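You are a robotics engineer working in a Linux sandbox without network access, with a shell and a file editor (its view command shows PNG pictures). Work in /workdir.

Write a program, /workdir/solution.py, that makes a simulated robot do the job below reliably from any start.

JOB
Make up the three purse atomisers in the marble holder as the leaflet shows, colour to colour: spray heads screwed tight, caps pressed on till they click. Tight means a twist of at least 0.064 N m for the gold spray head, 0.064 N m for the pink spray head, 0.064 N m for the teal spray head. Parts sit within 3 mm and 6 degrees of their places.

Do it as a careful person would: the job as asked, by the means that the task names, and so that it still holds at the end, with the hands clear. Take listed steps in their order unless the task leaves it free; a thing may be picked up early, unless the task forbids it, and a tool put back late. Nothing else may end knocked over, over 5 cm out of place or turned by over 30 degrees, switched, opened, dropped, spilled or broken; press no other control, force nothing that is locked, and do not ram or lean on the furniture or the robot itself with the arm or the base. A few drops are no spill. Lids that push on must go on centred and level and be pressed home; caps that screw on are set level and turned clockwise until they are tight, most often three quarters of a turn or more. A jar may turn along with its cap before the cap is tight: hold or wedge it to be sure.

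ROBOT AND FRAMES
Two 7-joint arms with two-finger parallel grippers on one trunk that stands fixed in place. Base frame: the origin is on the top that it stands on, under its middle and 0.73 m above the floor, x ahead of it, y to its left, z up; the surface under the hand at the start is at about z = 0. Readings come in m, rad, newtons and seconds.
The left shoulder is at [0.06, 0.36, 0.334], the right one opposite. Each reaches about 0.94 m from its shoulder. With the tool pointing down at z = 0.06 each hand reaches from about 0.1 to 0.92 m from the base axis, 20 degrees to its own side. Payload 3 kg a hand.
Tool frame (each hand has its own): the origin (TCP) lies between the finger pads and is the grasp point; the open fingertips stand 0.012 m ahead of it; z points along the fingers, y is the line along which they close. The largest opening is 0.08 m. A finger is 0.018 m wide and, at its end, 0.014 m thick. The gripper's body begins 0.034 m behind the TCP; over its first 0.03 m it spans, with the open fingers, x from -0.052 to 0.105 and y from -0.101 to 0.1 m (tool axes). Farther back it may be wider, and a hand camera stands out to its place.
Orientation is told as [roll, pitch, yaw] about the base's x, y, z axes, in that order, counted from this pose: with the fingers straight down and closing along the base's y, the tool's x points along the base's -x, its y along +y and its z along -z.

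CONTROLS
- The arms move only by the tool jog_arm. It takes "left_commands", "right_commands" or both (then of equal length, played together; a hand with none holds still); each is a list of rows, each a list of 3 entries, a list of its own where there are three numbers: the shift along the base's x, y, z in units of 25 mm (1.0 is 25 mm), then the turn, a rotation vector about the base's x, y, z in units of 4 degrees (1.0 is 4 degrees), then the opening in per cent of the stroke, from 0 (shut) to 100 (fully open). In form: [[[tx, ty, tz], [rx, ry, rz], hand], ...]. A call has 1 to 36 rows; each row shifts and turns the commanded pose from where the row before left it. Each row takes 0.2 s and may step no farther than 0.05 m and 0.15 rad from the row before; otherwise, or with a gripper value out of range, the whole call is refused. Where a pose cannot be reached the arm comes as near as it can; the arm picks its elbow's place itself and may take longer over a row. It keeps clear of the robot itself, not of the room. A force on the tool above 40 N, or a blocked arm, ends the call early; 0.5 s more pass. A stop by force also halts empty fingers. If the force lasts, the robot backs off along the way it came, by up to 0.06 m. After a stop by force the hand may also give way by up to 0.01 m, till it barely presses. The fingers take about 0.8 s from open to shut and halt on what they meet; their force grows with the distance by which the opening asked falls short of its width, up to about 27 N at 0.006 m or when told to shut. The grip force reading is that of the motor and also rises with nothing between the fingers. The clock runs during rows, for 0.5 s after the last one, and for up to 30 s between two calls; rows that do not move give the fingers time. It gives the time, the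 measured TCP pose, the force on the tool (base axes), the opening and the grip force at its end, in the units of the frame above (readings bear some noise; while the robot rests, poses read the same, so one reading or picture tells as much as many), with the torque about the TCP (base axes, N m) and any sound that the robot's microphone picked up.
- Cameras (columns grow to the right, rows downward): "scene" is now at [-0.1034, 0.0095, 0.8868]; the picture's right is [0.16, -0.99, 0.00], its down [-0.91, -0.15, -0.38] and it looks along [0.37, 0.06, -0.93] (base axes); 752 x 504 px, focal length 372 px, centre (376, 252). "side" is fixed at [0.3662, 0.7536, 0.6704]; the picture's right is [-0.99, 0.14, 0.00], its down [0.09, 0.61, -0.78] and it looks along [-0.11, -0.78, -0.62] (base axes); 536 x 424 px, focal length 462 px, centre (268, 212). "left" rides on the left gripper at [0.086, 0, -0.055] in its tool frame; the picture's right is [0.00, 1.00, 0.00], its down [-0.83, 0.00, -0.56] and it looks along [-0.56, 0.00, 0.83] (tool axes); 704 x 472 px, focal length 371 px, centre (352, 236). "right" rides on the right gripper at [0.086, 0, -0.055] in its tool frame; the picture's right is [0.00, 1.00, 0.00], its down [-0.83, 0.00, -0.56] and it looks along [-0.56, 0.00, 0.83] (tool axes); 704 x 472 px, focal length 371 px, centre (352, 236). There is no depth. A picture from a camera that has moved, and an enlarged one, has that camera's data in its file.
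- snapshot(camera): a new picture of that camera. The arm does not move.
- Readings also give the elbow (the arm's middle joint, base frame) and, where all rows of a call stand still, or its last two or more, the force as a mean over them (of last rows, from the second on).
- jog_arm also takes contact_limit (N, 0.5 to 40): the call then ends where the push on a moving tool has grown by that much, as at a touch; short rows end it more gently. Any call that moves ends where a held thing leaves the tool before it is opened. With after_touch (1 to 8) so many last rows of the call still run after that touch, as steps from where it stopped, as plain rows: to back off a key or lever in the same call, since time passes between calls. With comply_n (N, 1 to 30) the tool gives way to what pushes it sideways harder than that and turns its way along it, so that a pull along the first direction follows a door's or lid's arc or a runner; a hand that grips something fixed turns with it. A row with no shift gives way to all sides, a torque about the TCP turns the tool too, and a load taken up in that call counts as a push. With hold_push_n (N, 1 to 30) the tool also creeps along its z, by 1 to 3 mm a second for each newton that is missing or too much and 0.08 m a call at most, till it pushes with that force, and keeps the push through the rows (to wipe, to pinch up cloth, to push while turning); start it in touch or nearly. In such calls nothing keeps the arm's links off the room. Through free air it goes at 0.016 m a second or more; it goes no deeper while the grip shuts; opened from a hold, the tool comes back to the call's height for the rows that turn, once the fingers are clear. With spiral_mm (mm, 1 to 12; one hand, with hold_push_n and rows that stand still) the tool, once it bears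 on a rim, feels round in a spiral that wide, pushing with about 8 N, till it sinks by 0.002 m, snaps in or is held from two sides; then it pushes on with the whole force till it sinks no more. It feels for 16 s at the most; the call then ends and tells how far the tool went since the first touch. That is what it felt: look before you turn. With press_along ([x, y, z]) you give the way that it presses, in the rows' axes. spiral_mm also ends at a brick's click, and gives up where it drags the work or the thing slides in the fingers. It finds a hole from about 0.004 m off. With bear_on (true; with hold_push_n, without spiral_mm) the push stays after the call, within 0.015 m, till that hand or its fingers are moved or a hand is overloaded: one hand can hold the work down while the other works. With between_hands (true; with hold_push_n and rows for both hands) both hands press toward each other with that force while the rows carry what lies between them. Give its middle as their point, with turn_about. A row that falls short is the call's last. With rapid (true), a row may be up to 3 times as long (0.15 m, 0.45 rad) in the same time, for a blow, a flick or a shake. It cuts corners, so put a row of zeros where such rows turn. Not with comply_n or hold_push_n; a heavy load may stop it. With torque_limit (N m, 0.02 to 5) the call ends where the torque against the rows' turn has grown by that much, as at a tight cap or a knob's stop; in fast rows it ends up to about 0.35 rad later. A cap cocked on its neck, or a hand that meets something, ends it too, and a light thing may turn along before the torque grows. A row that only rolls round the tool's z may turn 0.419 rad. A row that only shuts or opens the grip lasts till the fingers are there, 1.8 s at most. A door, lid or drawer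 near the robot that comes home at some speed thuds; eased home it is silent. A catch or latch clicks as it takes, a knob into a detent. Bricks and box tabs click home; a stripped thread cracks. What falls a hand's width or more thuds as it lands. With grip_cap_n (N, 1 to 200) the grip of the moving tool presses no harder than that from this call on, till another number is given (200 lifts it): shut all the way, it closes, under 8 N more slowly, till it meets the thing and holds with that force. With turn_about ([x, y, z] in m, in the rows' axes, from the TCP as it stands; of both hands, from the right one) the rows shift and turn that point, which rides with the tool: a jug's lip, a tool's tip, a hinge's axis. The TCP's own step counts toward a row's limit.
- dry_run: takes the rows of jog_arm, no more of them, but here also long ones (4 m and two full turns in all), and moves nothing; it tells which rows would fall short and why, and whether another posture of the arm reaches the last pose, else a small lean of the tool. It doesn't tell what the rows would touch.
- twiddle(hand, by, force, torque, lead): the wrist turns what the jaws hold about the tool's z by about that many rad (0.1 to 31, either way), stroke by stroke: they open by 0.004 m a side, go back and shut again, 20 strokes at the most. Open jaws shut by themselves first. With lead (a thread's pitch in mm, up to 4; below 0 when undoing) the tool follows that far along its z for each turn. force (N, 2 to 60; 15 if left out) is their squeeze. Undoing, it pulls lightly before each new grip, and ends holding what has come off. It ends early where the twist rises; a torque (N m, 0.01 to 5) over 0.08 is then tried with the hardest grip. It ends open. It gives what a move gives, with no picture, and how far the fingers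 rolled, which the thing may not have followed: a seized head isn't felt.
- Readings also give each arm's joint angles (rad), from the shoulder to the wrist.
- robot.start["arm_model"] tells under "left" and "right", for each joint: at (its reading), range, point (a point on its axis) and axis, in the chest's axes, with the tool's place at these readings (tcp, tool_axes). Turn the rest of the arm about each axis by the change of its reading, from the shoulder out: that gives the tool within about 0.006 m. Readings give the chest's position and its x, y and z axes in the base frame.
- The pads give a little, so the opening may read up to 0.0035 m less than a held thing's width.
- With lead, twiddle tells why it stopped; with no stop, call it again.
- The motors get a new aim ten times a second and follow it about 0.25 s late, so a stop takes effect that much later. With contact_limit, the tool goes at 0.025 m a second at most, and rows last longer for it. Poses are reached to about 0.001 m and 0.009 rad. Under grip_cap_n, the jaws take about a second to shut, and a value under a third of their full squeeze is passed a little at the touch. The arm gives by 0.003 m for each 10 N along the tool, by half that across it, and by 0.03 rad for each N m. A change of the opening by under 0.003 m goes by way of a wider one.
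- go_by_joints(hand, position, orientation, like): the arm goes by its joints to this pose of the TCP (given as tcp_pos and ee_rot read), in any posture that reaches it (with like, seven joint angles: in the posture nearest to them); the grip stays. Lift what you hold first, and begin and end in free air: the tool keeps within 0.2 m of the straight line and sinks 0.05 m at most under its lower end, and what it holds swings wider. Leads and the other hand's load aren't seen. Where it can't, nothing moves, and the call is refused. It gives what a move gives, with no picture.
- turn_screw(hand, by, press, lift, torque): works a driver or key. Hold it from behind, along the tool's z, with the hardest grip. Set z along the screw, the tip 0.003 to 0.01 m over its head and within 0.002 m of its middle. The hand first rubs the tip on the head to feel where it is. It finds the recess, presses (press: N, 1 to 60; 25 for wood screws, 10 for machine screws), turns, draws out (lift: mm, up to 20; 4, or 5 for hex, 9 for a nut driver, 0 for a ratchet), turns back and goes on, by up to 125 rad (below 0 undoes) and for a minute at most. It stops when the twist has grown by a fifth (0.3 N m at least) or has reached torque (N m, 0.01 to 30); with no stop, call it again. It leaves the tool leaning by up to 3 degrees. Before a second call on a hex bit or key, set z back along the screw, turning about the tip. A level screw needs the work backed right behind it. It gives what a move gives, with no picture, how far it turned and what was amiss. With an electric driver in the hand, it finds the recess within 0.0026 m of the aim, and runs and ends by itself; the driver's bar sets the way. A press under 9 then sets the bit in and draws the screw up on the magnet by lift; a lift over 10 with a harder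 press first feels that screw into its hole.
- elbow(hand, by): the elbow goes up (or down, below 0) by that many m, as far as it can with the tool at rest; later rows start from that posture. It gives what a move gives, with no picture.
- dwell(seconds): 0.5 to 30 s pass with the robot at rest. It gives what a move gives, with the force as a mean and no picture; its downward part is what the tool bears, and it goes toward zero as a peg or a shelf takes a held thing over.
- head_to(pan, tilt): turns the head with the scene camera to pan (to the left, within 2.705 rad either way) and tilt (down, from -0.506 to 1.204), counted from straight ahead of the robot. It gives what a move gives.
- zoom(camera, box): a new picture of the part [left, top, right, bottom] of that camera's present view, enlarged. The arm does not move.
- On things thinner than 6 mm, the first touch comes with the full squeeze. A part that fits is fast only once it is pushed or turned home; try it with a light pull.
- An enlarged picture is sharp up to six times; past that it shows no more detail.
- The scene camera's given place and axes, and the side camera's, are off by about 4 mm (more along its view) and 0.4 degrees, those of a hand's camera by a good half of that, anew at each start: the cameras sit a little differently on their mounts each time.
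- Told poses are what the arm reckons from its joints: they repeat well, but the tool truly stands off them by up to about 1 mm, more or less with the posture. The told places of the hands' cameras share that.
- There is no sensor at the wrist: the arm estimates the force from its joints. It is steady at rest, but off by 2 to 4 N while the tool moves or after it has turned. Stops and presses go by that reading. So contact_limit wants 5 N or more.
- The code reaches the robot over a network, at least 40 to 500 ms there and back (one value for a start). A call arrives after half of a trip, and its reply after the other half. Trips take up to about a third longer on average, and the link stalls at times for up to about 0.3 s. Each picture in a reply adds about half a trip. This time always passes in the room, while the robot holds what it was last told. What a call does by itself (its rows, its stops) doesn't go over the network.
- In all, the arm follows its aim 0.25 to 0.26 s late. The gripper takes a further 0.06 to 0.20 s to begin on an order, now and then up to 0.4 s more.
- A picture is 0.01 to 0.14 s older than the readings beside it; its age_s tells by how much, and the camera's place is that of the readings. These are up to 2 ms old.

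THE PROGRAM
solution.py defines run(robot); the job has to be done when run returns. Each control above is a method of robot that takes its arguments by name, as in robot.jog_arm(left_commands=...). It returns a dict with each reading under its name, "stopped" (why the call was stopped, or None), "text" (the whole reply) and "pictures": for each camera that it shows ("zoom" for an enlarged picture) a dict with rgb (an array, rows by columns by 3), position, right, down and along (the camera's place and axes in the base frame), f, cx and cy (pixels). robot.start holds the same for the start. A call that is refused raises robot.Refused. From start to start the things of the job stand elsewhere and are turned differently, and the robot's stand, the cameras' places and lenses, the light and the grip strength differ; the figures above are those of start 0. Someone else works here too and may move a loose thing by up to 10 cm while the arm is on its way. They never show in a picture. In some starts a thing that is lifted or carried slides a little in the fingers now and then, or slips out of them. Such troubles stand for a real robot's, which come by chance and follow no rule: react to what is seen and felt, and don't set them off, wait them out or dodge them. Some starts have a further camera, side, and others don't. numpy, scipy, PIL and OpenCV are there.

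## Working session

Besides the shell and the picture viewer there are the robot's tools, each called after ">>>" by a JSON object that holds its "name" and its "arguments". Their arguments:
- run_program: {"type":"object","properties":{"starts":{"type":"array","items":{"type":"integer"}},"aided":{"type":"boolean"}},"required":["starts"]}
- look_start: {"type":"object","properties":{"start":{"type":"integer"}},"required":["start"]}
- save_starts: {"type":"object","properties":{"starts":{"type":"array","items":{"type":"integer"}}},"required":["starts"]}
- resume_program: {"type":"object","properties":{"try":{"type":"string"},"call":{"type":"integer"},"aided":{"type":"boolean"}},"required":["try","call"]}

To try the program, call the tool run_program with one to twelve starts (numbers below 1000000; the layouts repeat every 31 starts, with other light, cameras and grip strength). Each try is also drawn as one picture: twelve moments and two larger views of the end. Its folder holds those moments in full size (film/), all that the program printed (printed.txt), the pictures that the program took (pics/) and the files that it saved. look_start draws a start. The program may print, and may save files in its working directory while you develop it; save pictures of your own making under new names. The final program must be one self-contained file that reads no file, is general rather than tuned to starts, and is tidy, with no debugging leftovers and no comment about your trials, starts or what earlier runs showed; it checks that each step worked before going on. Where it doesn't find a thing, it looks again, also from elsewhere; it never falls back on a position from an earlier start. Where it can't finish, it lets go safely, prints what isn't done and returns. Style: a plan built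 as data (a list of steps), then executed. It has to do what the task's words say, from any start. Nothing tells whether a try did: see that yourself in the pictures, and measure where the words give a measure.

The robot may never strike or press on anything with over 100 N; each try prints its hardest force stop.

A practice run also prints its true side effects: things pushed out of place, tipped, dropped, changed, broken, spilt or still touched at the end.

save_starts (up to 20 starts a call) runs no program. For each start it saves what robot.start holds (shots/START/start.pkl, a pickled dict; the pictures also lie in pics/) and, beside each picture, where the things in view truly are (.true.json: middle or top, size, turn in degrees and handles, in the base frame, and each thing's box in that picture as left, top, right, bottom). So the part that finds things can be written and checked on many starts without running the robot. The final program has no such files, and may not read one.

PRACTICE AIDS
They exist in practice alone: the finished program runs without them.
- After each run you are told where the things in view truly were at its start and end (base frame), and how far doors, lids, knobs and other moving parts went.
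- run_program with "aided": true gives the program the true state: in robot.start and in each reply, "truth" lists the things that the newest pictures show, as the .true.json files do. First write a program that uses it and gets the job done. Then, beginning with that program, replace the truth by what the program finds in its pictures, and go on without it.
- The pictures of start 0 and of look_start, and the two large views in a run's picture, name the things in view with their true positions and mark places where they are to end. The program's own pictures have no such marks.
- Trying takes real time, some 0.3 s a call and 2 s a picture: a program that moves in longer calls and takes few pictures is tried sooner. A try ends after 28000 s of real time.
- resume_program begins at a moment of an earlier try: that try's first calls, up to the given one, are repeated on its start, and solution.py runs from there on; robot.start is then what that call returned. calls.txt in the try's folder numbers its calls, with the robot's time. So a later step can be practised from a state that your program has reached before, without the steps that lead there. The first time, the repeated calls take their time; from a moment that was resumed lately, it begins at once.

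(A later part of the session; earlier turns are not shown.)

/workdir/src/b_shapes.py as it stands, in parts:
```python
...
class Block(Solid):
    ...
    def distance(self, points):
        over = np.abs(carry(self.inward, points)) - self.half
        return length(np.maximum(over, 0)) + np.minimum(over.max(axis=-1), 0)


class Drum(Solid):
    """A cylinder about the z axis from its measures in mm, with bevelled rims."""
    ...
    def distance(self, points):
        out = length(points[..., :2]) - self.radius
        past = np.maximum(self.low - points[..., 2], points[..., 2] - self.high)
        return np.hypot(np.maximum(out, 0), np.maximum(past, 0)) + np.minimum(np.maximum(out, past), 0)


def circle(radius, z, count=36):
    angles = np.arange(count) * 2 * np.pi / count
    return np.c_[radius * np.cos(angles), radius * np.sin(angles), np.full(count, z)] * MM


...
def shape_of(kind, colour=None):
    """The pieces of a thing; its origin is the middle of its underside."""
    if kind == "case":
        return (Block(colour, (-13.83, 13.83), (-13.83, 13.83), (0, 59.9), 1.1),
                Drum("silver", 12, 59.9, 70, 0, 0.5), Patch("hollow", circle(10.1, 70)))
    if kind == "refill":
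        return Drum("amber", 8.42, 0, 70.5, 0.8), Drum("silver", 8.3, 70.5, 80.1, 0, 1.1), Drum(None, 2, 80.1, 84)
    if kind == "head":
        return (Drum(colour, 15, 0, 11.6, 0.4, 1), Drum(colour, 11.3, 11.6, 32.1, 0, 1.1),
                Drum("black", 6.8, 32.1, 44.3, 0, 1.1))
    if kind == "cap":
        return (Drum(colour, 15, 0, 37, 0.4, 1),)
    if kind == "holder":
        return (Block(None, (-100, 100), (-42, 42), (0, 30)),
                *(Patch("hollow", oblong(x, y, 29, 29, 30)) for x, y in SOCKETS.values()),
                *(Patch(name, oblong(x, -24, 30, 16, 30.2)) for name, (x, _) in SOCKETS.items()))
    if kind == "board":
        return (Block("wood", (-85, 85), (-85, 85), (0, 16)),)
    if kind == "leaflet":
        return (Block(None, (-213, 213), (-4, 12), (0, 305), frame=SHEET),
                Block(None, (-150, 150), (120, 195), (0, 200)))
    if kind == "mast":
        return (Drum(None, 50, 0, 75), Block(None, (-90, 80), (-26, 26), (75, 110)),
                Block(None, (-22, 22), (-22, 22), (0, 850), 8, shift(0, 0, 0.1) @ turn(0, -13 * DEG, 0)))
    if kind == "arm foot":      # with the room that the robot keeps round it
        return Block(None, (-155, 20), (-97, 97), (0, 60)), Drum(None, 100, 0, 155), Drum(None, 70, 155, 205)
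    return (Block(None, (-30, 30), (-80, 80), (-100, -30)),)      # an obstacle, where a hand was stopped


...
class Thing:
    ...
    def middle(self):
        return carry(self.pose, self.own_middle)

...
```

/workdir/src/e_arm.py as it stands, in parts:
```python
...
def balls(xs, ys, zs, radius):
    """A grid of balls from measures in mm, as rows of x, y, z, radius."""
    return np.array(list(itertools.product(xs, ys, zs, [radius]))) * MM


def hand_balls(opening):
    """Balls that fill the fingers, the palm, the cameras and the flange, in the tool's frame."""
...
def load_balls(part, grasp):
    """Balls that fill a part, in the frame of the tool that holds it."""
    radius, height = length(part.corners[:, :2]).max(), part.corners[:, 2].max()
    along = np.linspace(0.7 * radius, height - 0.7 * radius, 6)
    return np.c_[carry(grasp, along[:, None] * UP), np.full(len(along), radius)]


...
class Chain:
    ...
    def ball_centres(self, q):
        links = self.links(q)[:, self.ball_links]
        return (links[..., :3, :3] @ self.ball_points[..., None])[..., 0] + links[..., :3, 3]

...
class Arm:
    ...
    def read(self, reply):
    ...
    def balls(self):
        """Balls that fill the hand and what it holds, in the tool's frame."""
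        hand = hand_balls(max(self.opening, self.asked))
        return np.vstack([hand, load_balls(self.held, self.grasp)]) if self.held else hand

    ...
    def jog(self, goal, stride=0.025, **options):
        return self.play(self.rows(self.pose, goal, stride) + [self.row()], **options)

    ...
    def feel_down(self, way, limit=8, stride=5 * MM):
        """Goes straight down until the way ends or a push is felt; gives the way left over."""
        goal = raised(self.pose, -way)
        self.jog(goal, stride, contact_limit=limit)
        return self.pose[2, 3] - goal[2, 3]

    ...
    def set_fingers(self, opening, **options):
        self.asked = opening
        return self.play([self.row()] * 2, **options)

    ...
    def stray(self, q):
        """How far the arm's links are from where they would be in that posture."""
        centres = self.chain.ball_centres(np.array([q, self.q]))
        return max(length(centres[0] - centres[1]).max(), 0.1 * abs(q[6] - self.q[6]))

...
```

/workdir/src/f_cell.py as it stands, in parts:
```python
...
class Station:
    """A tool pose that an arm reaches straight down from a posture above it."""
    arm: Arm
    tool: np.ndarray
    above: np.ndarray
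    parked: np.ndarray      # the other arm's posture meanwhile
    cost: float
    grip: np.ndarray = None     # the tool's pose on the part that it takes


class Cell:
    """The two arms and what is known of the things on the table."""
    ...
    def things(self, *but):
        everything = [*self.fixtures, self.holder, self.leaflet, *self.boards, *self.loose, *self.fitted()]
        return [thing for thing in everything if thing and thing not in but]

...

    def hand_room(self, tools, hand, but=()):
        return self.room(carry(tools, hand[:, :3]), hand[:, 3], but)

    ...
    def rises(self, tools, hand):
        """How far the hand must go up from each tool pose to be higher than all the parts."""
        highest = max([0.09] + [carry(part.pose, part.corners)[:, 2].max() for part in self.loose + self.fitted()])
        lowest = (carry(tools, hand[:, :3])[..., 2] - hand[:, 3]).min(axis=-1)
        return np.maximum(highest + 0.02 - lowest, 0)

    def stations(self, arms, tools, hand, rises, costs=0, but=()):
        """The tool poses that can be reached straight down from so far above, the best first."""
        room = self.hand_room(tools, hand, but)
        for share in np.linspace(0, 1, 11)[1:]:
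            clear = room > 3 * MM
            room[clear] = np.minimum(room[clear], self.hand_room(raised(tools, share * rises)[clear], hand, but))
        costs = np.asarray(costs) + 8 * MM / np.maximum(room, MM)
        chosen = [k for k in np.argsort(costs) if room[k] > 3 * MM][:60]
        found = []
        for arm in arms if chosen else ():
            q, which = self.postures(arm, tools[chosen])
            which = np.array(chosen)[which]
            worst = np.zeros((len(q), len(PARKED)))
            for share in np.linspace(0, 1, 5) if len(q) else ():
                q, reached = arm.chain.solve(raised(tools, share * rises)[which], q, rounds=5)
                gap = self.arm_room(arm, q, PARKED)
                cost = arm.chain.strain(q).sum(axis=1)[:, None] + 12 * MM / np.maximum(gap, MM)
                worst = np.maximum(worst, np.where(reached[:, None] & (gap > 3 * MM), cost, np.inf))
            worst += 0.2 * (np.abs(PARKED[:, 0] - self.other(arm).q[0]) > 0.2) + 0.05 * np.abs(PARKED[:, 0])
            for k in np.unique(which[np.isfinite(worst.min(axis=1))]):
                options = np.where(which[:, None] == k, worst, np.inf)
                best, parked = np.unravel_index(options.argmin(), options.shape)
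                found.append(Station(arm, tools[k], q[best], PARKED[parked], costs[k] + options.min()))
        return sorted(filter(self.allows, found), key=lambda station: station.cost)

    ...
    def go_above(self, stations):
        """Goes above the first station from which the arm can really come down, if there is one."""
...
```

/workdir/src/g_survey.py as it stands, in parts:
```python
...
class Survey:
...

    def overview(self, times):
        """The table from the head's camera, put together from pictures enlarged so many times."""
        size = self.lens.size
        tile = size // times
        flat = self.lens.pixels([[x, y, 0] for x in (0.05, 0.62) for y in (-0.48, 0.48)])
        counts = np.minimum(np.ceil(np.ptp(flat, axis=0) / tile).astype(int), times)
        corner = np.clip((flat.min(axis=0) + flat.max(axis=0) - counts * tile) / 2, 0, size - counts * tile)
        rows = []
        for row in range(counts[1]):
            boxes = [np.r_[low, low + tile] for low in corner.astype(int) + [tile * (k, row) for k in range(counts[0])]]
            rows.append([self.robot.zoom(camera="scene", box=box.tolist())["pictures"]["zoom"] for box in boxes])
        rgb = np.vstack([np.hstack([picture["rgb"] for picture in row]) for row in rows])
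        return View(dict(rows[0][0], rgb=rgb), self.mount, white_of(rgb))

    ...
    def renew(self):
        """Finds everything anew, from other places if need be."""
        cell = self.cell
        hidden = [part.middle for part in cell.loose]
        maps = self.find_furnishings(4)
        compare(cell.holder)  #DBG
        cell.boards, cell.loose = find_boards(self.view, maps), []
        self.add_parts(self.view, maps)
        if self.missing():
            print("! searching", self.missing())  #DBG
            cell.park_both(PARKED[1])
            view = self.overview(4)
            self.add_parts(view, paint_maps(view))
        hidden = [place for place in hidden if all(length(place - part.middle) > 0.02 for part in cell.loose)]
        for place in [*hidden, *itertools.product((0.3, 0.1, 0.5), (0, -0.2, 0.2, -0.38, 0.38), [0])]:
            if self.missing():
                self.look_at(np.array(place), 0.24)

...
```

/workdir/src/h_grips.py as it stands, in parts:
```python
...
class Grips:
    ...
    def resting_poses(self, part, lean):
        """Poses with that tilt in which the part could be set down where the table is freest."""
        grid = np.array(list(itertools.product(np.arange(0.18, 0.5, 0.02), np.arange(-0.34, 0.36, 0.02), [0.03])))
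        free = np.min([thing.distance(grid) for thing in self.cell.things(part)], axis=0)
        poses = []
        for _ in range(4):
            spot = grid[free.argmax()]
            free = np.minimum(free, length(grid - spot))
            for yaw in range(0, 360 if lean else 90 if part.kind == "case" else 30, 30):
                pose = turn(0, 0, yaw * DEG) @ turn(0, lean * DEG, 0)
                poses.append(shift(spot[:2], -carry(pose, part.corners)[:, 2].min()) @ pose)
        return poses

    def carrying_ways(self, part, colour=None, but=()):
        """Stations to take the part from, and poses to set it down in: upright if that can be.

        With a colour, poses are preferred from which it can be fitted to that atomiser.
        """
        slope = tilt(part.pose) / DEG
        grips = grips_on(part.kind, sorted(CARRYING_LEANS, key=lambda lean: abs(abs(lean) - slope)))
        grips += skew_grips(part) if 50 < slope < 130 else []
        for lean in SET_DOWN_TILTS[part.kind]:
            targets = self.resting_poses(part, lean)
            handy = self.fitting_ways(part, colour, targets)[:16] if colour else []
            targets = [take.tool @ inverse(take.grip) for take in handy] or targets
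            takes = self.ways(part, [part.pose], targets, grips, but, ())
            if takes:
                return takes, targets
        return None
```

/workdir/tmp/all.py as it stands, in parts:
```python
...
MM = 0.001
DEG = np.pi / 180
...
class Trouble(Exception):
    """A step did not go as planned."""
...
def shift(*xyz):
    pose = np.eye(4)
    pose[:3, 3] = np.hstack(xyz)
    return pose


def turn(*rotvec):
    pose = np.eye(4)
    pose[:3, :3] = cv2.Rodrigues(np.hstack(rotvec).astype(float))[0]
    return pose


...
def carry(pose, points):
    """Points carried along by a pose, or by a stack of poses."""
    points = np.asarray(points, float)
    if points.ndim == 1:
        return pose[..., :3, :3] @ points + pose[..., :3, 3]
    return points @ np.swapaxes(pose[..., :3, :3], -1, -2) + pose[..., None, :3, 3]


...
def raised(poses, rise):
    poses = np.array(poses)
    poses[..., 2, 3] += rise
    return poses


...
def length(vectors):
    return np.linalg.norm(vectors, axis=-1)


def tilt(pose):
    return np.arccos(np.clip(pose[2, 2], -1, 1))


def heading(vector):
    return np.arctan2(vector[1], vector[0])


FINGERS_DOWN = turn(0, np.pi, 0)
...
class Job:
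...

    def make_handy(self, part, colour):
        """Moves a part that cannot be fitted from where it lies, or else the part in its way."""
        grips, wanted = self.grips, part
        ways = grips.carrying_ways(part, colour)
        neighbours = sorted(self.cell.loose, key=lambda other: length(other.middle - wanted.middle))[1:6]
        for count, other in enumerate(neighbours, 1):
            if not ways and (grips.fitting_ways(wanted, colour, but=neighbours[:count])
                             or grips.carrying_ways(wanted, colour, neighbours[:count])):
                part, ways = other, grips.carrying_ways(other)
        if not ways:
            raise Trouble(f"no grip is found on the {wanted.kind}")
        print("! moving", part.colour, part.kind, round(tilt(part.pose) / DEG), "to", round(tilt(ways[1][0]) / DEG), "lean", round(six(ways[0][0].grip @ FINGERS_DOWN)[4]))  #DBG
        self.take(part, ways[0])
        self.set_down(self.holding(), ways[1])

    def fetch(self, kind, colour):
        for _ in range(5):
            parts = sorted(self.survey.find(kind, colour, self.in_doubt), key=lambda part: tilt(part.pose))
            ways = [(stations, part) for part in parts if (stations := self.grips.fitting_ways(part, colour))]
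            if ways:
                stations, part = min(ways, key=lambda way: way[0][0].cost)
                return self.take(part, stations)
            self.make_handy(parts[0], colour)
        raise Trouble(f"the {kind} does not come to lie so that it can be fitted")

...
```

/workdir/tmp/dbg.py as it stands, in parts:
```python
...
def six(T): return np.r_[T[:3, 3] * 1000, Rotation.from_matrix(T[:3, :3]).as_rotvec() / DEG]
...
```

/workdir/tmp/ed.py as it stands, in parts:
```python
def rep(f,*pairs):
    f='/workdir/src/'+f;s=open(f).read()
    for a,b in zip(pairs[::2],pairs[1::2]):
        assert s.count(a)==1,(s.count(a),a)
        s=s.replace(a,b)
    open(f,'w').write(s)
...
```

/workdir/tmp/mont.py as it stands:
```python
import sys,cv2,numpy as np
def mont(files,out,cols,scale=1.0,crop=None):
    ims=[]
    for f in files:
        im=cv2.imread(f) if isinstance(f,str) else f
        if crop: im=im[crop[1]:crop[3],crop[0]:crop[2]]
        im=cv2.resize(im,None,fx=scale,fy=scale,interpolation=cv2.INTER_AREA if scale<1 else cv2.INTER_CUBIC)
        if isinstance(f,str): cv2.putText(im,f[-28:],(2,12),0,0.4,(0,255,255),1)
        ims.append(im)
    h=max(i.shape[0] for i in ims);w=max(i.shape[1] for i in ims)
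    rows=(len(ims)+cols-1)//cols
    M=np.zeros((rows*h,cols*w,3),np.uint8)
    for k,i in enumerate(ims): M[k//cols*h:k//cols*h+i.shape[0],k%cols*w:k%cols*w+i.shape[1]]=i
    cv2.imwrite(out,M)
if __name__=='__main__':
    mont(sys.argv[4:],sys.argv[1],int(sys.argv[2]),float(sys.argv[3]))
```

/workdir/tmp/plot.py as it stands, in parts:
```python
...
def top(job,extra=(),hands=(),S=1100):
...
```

View /workdir/runs/017_start135/film.png

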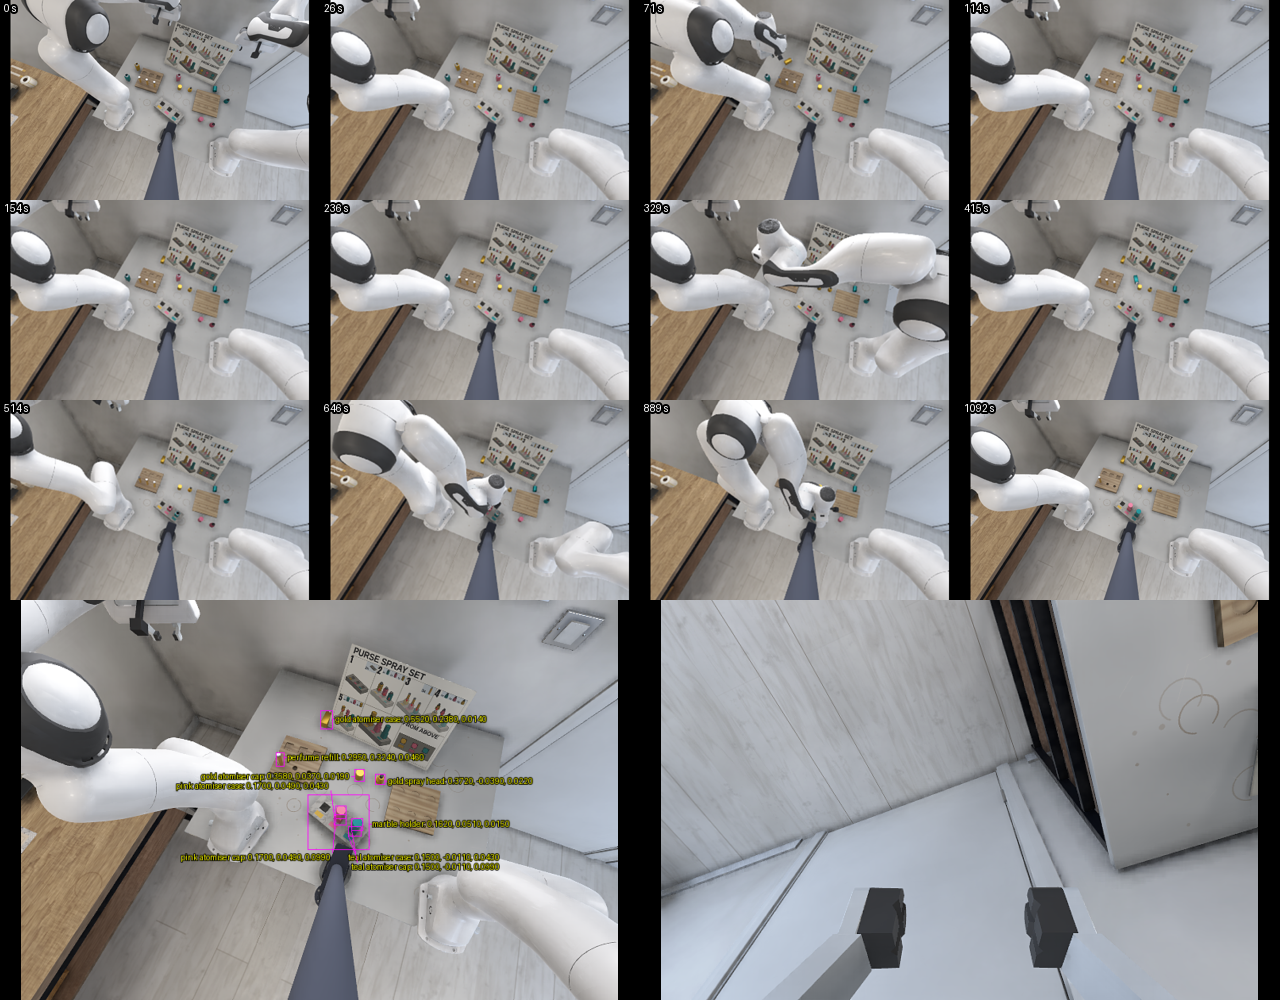

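```bash
cd /workdir/runs && grep -A9 "moving gold case 90" 017_start135/log.txt | cut -c1-190; sed -n 46,57p 017_start135/calls.txt | tr '\n' ';'; echo; grep -A7 "moving gold case 97" 017_start135/log.txt | cut -c1-250; grep "^!" 017_start135/log.txt | sed -n 6,12p | cut -c1-200; grep -A6 "moving pink cap 180" 017_start129/log.txt | cut -c1-160; grep -h "#345 " 017_start143/log.txt | cut -c120-600;  grep -h refused 017_start147/log.txt
```

```text
! moving gold case 90 to 0 lean 70
take left [  -2.82    0.     52.03 -103.24    0.    147.45] 0.79
   gold case at [490.3 343.8  13.8] tilt 90.1 | err [-0.7  0.8 -0.2] true tilt 90 dyaw -4.2
    #54 t103.8 jog_arm l {'contact_limit': 8} p[504.4 335.1  17.6] F[-1.0, 0.7, -1.5] M[0.05, -0.18, 0.17] o37.8 g0.1 
    #55 t105.0 jog_arm l {'grip_cap_n': 200} p[504.3 335.2  17.4] F[-0.7, 0.5, -1.1] M[0.08, -0.16, 0.16] o27.7 g29.0 
! 56 fit the case of the gold atomiser the part has slipped out of the fingers
holder fits [[np.float64(1.0)], [np.float64(1.0)], [np.float64(1.0)]]
   None holder at [161.8  51.7  15. ] tilt 0.1 | err [-0.2  0.7  0. ] true tilt 0 dyaw 0.4
cap way pink 0.93 0.03
cap way teal -0.5 0.93
46 73.9 s zoom;47 92.5 s go_by_joints;48 92.6 s dry_run;49 94.2 s jog_arm;50 94.3 s zoom;51 96.0 s jog_arm;52 97.4 s jog_arm;53 98.8 s jog_arm;54 103.8 s jog_arm;55 105.0 s jog_arm;56 107.6 s jog_arm;57 108.8 s jog_arm;
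! moving gold case 97 to 90 lean 125
take right [  -7.42   -0.      9.66 -159.66    0.     83.11] 0.79
   gold case at [551.7 239.2  13.8] tilt 90.0 | err [-0.3  1.2 -0.2] true tilt 90 dyaw 14.0
! 73 fit the case of the gold atomiser the case lies otherwise than it seemed
holder fits [[np.float64(1.0)], [np.float64(1.0)], [np.float64(1.0)]]
   None holder at [161.8  51.7  15. ] tilt 0.1 | err [-0.2  0.7  0. ] true tilt 0 dyaw 0.4
cap way pink 0.93 0.03
cap way gold 0.88 0.02
! 73 fit the case of the gold atomiser the case lies otherwise than it seemed
! 84 fit the case of the gold atomiser no grip is found on the case
! look at [0.55 0.24 0.01] True
! 94 fit the case of the gold atomiser no grip is found on the case
! 101 fit the case of the gold atomiser no grip is found on the case
! look at [0.55 0.24 0.01] True
! 110 fit the case of the gold atomiser no grip is found on the case
! moving pink cap 180 to 90 lean -125
take left [  -0.64   -2.37   10.28   79.52 -103.63   41.39] 1.0
   pink cap at [583.  345.   18.5] tilt 180.0 | err [ 0.   1.  -0.5] true tilt 180 yaw 172.0
    #405 t1084.6 jog_arm l {'contact_limit': 8} p[582.6 346.4  26.3] F[1.8, 1.7, -0.5] M[-0.09, 0.28, -0.31] o39.6 g0.1 
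    #406 t1086.4 jog_arm l {'grip_cap_n': 200} p[582.5 346.4  26.3] F[1.5, 1.3, -0.7] M[-0.09, 0.25, -0.29] o28.8 g20.7 
    #408 t1093.9 go_by_joints l {} p[511.2 314.3 181.4] F[4.9, 2.4, -0.3] M[-0.76, 0.82, -0.94] o0.0 g16.4 ['heard: thud', 'stopped (left hand): the held thing 
! 408 fit the cap of the pink atomiser the part has slipped out of the fingers
.0 ["left hand out of reach, approached as far as the arm can: row 13 (row 13: the arm would meet the robot's body; short by 0.005 m and 0.0 rad)"]
! refused right [ 1.26  0.5   0.09  1.95 -0.07  0.69 -1.37] [ 0.1  -0.6  -0.65  2.3  -0.35  1.5   0.  ] it found no way there; nothing moved
```

```bash
cd /workdir/runs/017_start135 && grep "gold case at" log.txt | cut -c1-130 | sed -n 5,9p; cat ../../tmp/t12.py ../../tmp/plot.py; python3 ../../tmp/mont.py /tmp/m.png 2 0.8 $(ls v0[67]*search.jpg | head -1) $(ls v07*take.jpg)
```

```text
  0.61 gold case at [552.5 238.2  13.8] tilt 90.0 | err [ 0.5  0.2 -0.2] true tilt 90 dyaw 40.7
  0.55 gold case at [549.8 238.   17.7] tilt 97.1 | err [-2.2  0.   3.7] true tilt 90 dyaw 0.8
   gold case at [551.7 239.2  13.8] tilt 90.0 | err [-0.3  1.2 -0.2] true tilt 90 dyaw 14.0
  0.59 gold case at [552.5 238.3  13.8] tilt 90.0 | err [ 0.5  0.3 -0.2] true tilt 90 dyaw 24.4
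  0.61 gold case at [552.4 238.3  13.8] tilt 90.0 | err [ 0.4  0.3 -0.2] true tilt 90 dyaw -39.8
# feasibility of dropped parts
from plot import *
rng=np.random.default_rng(int(sys.argv[1]));ims=[]
for it in range(int(sys.argv[2])):
    n=rng.integers(31);job=world(n);c=job.cell;stage=rng.integers(12)
    try:
      for i,(k,cc) in enumerate(itertools.product(KINDS,COLOURS)):
        p=[p for p in c.loose if (p.kind,p.colour)==part_key(k,cc)][0]
        if i==stage:break
        c.loose.remove(p);p.pose=c.seat(k,cc);c.stacks[cc].append(p)
    except IndexError: continue
    m=p.middle+rng.random()*(c.seat(k,cc)[:3,3]-p.middle)
    def free():
        P=np.vstack([p.corners*(1,1,s)+(1-s)*p.own_middle for s in (1,.6,.2)])
        return min(t.distance(carry(p.pose,P)).min() for t in c.things(p))>0
    while 1:
        p.pose=turn(0,0,rng.random()*6.3)@turn(0,(101 if k=='head' else 90)*DEG,0);p.pose=shift((m-p.middle)[:2]+rng.normal(0,.04,2),-carry(p.pose,p.corners)[:,2].min())@p.pose
        if free():break
    if k in('cap','refill'):
        for _ in range(rng.integers(100)):
            p.pose=p.pose@shift(0,MM,0)
            if not free():p.pose=p.pose@shift(0,-MM,0);break
    t0=time.time();w=job.grips.fitting_ways(p,cc);r='direct %.1f'%w[0].cost if w else None
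    if not w:
        w=job.grips.carrying_ways(p,cc);r='carry %.1f to %.0f'%(w[0][0].cost,tilt(w[1][0])/DEG) if w else 'NONE'
        if not w: ims.append(top(job,S=450));mont(ims,f'/tmp/none{sys.argv[1]}.png',3,1)
    print(n,k,r,round(time.time()-t0),flush=True)
from t4 import *
def top(job,extra=(),hands=(),S=1100):
    im=np.full((int(.85*S),int(1.05*S),3),255,np.uint8)
    px=lambda p:np.c_[(.55-p[:,1])*S,(.72-p[:,0])*S].astype(np.int32)
    C={'gold':(0,180,230),'pink':(150,100,255),'teal':(140,140,0),None:(150,150,150),'amber':(0,120,200),'wood':(150,200,230),'silver':(200,200,200),'black':(0,0,0),'hollow':(50,50,50)}
    for t in [*job.cell.things(),*extra]:
        for s in t.shape: cv2.polylines(im,[cv2.convexHull(px(carry(t.pose,s.corners)))],True,C[s.paint],2 if s.paint else 1)
    for T,b in hands:
        for p,r in zip(px(carry(T,b[:,:3])),b[:,3]): cv2.circle(im,tuple(map(int,p)),int(r*S),(255,0,0),1)
    return im
if __name__=='__main__':
    cv2.imwrite('a.png',np.vstack([np.hstack([top(world(n),S=600) for n in r]) for r in ((2,14),(1,3))]))
```

View /tmp/m.png

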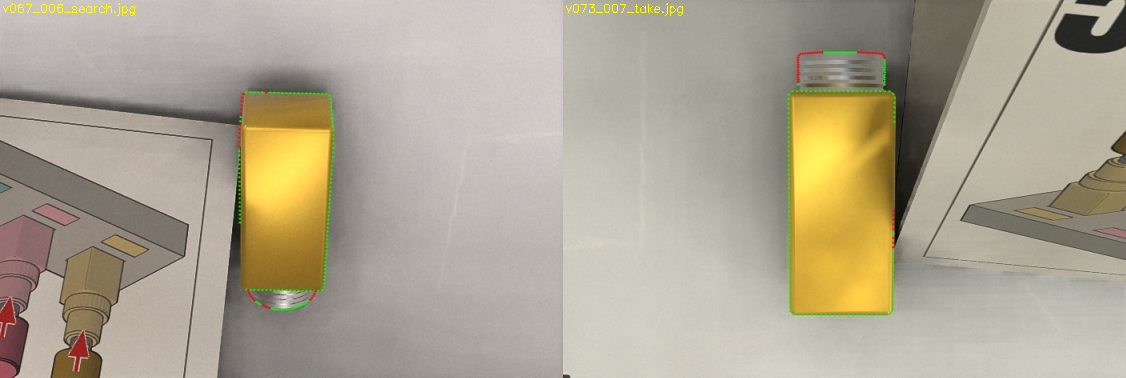

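```bash
cd /workdir/tmp && python3 - <<'E'
from ed import *
rep('b_shapes.py','Drum(None, 100, 0, 155)','Drum(None, 101.5, 0, 155)')
rep('e_arm.py','''        centres = self.chain.ball_centres(np.array([q, self.q]))
''','''        centres = self.chain.ball_centres(np.array([q, self.q]))[:, self.chain.ball_links > 1]
''')
rep('f_cell.py','''    cost: float
    grip: np.ndarray = None     # the tool's pose on the part that it takes
''','''    cost: float
    number: int             # which of the proposed tool poses it is
    grip: np.ndarray = None     # the tool's pose on the part that it takes
    push: np.ndarray = None     # or the way along which it pushes the part
''','costs[k] + options.min()))','costs[k] + options.min(), k))',
'''    def hand_room(self''','''    def freedom(self, points, part):
        """How far the points are from all things but the part, and from the edge of the work area."""
        x, y = points[..., 0], points[..., 1]
        return np.min([x, 0.66 - x, 0.46 - np.abs(y), *(thing.distance(points) for thing in self.things(part))], axis=0)

    def hand_room(self''')
rep('h_grips.py','''        free = np.min([thing.distance(grid) for thing in self.cell.things(part)], axis=0)
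''','''        free = self.cell.freedom(grid, part)
''','''                return takes, targets
        return None
''','''                return takes, targets
        return None

    def pushing_ways(self, part):
        """Stations for shut fingers beside a part, from which it can be pushed onto freer ground."""
        cell, hand = self.cell, hand_balls(0)
        filling = load_balls(part, part.pose)[:, :3]
        along = turn(0, 0, heading(part.pose[:, 2]))
        spots = carry(shift(part.middle[:2], 0) @ along, balls(range(-66, 67, 3), range(-45, 46, 3), (9,), 0)[:, :3])
        ways, options = circle(60, 0, 24), []
        for spot in spots[np.abs(part.distance(spots) - 0.017) < 4 * MM]:
            touched = filling[length(filling - spot).argmin()]
            aimed = ways @ (touched - spot) > 0.65 * length(ways) * length(touched - spot)
            gains = [np.minimum(cell.freedom(touched + share * ways, part), 0.06) - cell.freedom(touched[None], part)
                     for share in (0.2, 0.5, 0.8)]
            gain = np.where(aimed & (np.min(gains, axis=0) > -MM), gains[-1], 0)
            for yaw, lean, roll in itertools.product(range(0, 360, 90), (0, 20, -20, -40), (0, 25, -25)):
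                if gain.max() > 5 * MM:
                    tool = (shift(spot) @ along @ turn(0, 0, yaw * DEG) @ turn(roll * DEG, lean * DEG, 0)
                            @ FINGERS_DOWN @ shift(0, 0, -8 * MM))
                    lowest = (carry(tool, hand[:, :3])[:, 2] - hand[:, 3]).min()
                    options.append((raised(tool, 3 * MM - lowest), ways[gain.argmax()],
                                    (abs(lean) + abs(roll)) / 20 - 150 * gain.max()))
        if not options:
            return []
        tools, pushes, costs = (np.array(column) for column in zip(*options))
        for share in (0, 1, 0.33, 0.67):
            moved = tools.copy()
            moved[:, :3, 3] += share * pushes
            clear = cell.hand_room(moved, hand, [part]) > 3 * MM
            tools, pushes, costs = tools[clear], pushes[clear], costs[clear]
        stations = cell.stations(cell.arms, tools, hand, cell.rises(tools, hand), costs)
        return [replace(station, push=pushes[station.number]) for station in stations]
''')
rep('i_job.py','''        if not ways:
            raise Trouble(f"no grip is found on the {wanted.kind}")
''','''        if not ways:
            return self.push(wanted)
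''','''    def make_handy(''','''    def push(self, part):
        """Pushes a part that the fingers cannot get round away from what it lies against."""
        in_hole = part.kind == "refill" and tilt(part.pose) < 45 * DEG
        station = None if in_hole else self.cell.go_above(self.grips.pushing_ways(part))
        if not station:
            raise Trouble(f"no grip is found on the {part.kind}")
        arm = station.arm
        print("! pushing", part.kind, six(station.tool @ FINGERS_DOWN).round(), (station.push * 1000).round())  #DBG
        arm.set_fingers(0)
        if arm.feel_down(arm.pose[2, 3] - station.tool[2, 3]) < 4 * MM:
            arm.jog(shift(station.push) @ arm.pose, 4 * MM, contact_limit=10)
        self.cell.barred.append(station)
        self.survey.renew()

    def make_handy(''','        for _ in range(5):\n            parts = sorted','        for _ in range(7):\n            parts = sorted')
rep('g_survey.py','''    def overview(self, times):''','''    def overview(self, times, near=0.05, far=0.62):''','for x in (0.05, 0.62)','for x in (near, far)','view = self.overview(4)\n            self.add','view = self.overview(4, -0.12, 0.72)\n            self.add')
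s=open('t12.py').read()
s=s.replace("        if not w: ims.append(top(job,S=450));mont(ims,f'/tmp/none{sys.argv[1]}.png',3,1)\n","""        if not w:
            t1=time.time();w=job.grips.pushing_ways(p);r='push %.1f %.0fs'%(w[0].cost,time.time()-t1) if w else r;h=hand_balls(0)[:24]
            im=top(job,hands=[(w[0].tool,h),(shift(w[0].push)@w[0].tool,h[:1])] if w else [],S=1100);im=cv2.copyMakeBorder(im,150,150,150,150,0);a,b=int((.55-p.middle[1])*1100),int((.72-p.middle[0])*1100)
            ims.append(im[b:b+300,a:a+300]);mont(ims,f'/tmp/none{sys.argv[1]}.png',4,1)
""").replace("rng.normal(0,.04,2)","rng.normal(0,.06,2)").replace("if k in('cap','refill'):","if k in('cap','refill','case'):").replace("in c.things(p))>0","in c.things(p))>0 and abs(p.middle[1])<.45")
open('t12.py','w').write(s)
E
export OMP_NUM_THREADS=1 OPENBLAS_NUM_THREADS=1; (timeout 560 python3 t12.py 1 45 > /tmp/a.txt 2>&1 & timeout 560 python3 t12.py 2 45 > /tmp/b.txt 2>&1; wait); cat /tmp/a.txt /tmp/b.txt | awk '{print $2,$3}' | sort | uniq -c; grep -h -e push -e NONE -e Error /tmp/a.txt /tmp/b.txt
```

```text
      1 cap NONE
     19 cap carry
      6 cap direct
      2 case NONE
     15 case carry
      4 case push
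     16 head carry
      2 head direct
      1 refill NONE
     17 refill carry
      5 refill direct
      2 refill push
12 case NONE 4
12 case push -1.0 3s 5
23 refill push 1.3 3s 10
22 case push 4.1 3s 6
19 refill push -2.2 4s 12
1 case push 0.3 2s 5
11 case push 0.2 4s 7
13 cap NONE 10
13 refill NONE 8
18 case NONE 5
```

```bash
cd /workdir/tmp && python3 - <<'E'
import cv2,numpy as np
a,b=cv2.imread('/tmp/none1.png'),cv2.imread('/tmp/none2.png');w=max(a.shape[1],b.shape[1])
cv2.imwrite('/tmp/m.png',cv2.resize(np.vstack([np.pad(x,((0,0),(0,w-x.shape[1]),(0,0))) for x in (a,b)]),None,fx=.8,fy=.8,interpolation=cv2.INTER_AREA))
E
```

```text
(no output)
```

View /tmp/m.png

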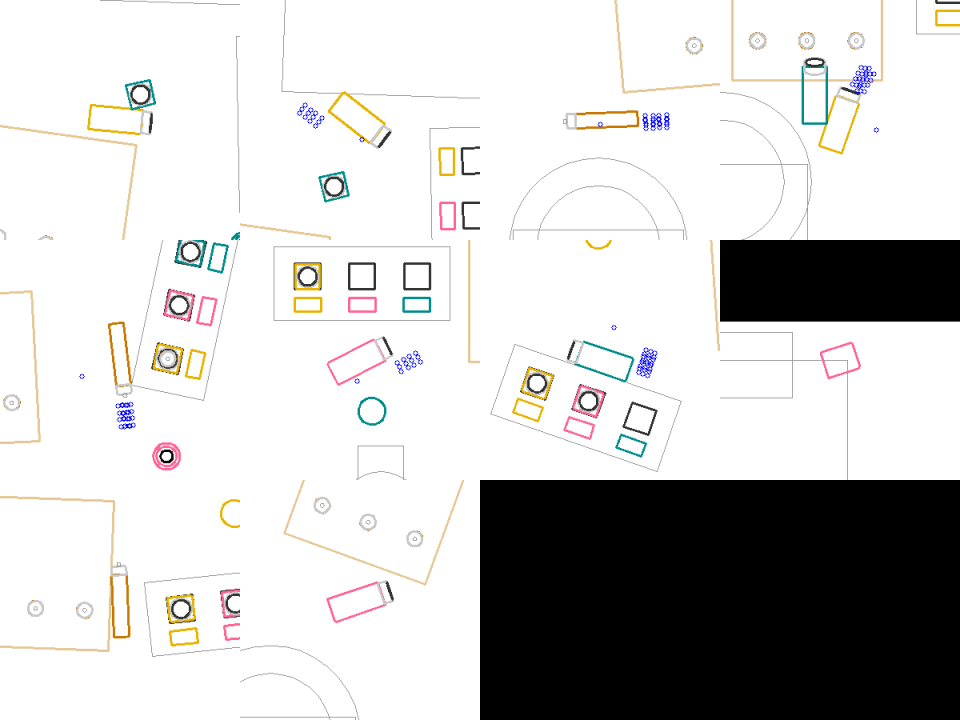

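```bash
cd /workdir; ls; wc -l src/*.py; cat tmp/build.sh; cat src/a_head.py
```

```text
__pycache__
pics
runs
shots
solution.py
src
start0
tmp
   87 src/a_head.py
  143 src/b_shapes.py
  189 src/c_views.py
  248 src/d_find.py
  239 src/e_arm.py
  228 src/f_cell.py
  163 src/g_survey.py
  168 src/h_grips.py
  340 src/i_job.py
 1805 total
#!/bin/bash
# build.sh [final | experiment file]
cd /workdir
if [ "$1" = final ]; then cat src/[a-z]_*.py | grep -v '#DBG' > solution.py
else cat src/[a-z]_*.py $1 tmp/dbg.py > solution.py; fi
python3 -m py_compile solution.py && wc -l solution.py
"""Makes up three purse atomisers in the marble holder: cases, refills, spray heads, caps.

Shapes of the things are fitted to outlines in the pictures.  The holder serves as the target
on which the cameras are calibrated.  Every move is checked against the model of the table.
"""
import itertools
import re
from dataclasses import dataclass, replace
from functools import cache, cached_property

import cv2
import numpy as np
from scipy.spatial import ConvexHull
from scipy.spatial.transform import Rotation

MM = 0.001
DEG = np.pi / 180
UP = np.array([0.0, 0.0, 1.0])
COLOURS = ("gold", "pink", "teal")


class Trouble(Exception):
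    """A step did not go as planned."""


class Slipped(Trouble):
    """A part has left the fingers."""


# ---------------------------------------------------------------- poses (4 x 4 matrices)

def shift(*xyz):
    pose = np.eye(4)
    pose[:3, 3] = np.hstack(xyz)
    return pose


def turn(*rotvec):
    pose = np.eye(4)
    pose[:3, :3] = cv2.Rodrigues(np.hstack(rotvec).astype(float))[0]
    return pose


def inverse(pose):
    return np.linalg.inv(pose)


def carry(pose, points):
    """Points carried along by a pose, or by a stack of poses."""
    points = np.asarray(points, float)
    if points.ndim == 1:
        return pose[..., :3, :3] @ points + pose[..., :3, 3]
    return points @ np.swapaxes(pose[..., :3, :3], -1, -2) + pose[..., None, :3, 3]


def nudge(six):
    """The pose made of a shift and a rotation vector."""
    return shift(six[:3]) @ turn(six[3:])


def raised(poses, rise):
    poses = np.array(poses)
    poses[..., 2, 3] += rise
    return poses


def turn_between(start, end):
    """Rotation vector, in base axes, from one pose's orientation to the other's."""
    change = end[..., :3, :3] @ np.swapaxes(start[..., :3, :3], -1, -2)
    return Rotation.from_matrix(change).as_rotvec()


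def length(vectors):
    return np.linalg.norm(vectors, axis=-1)


def tilt(pose):
    return np.arccos(np.clip(pose[2, 2], -1, 1))


def heading(vector):
    return np.arctan2(vector[1], vector[0])


FINGERS_DOWN = turn(0, np.pi, 0)
```

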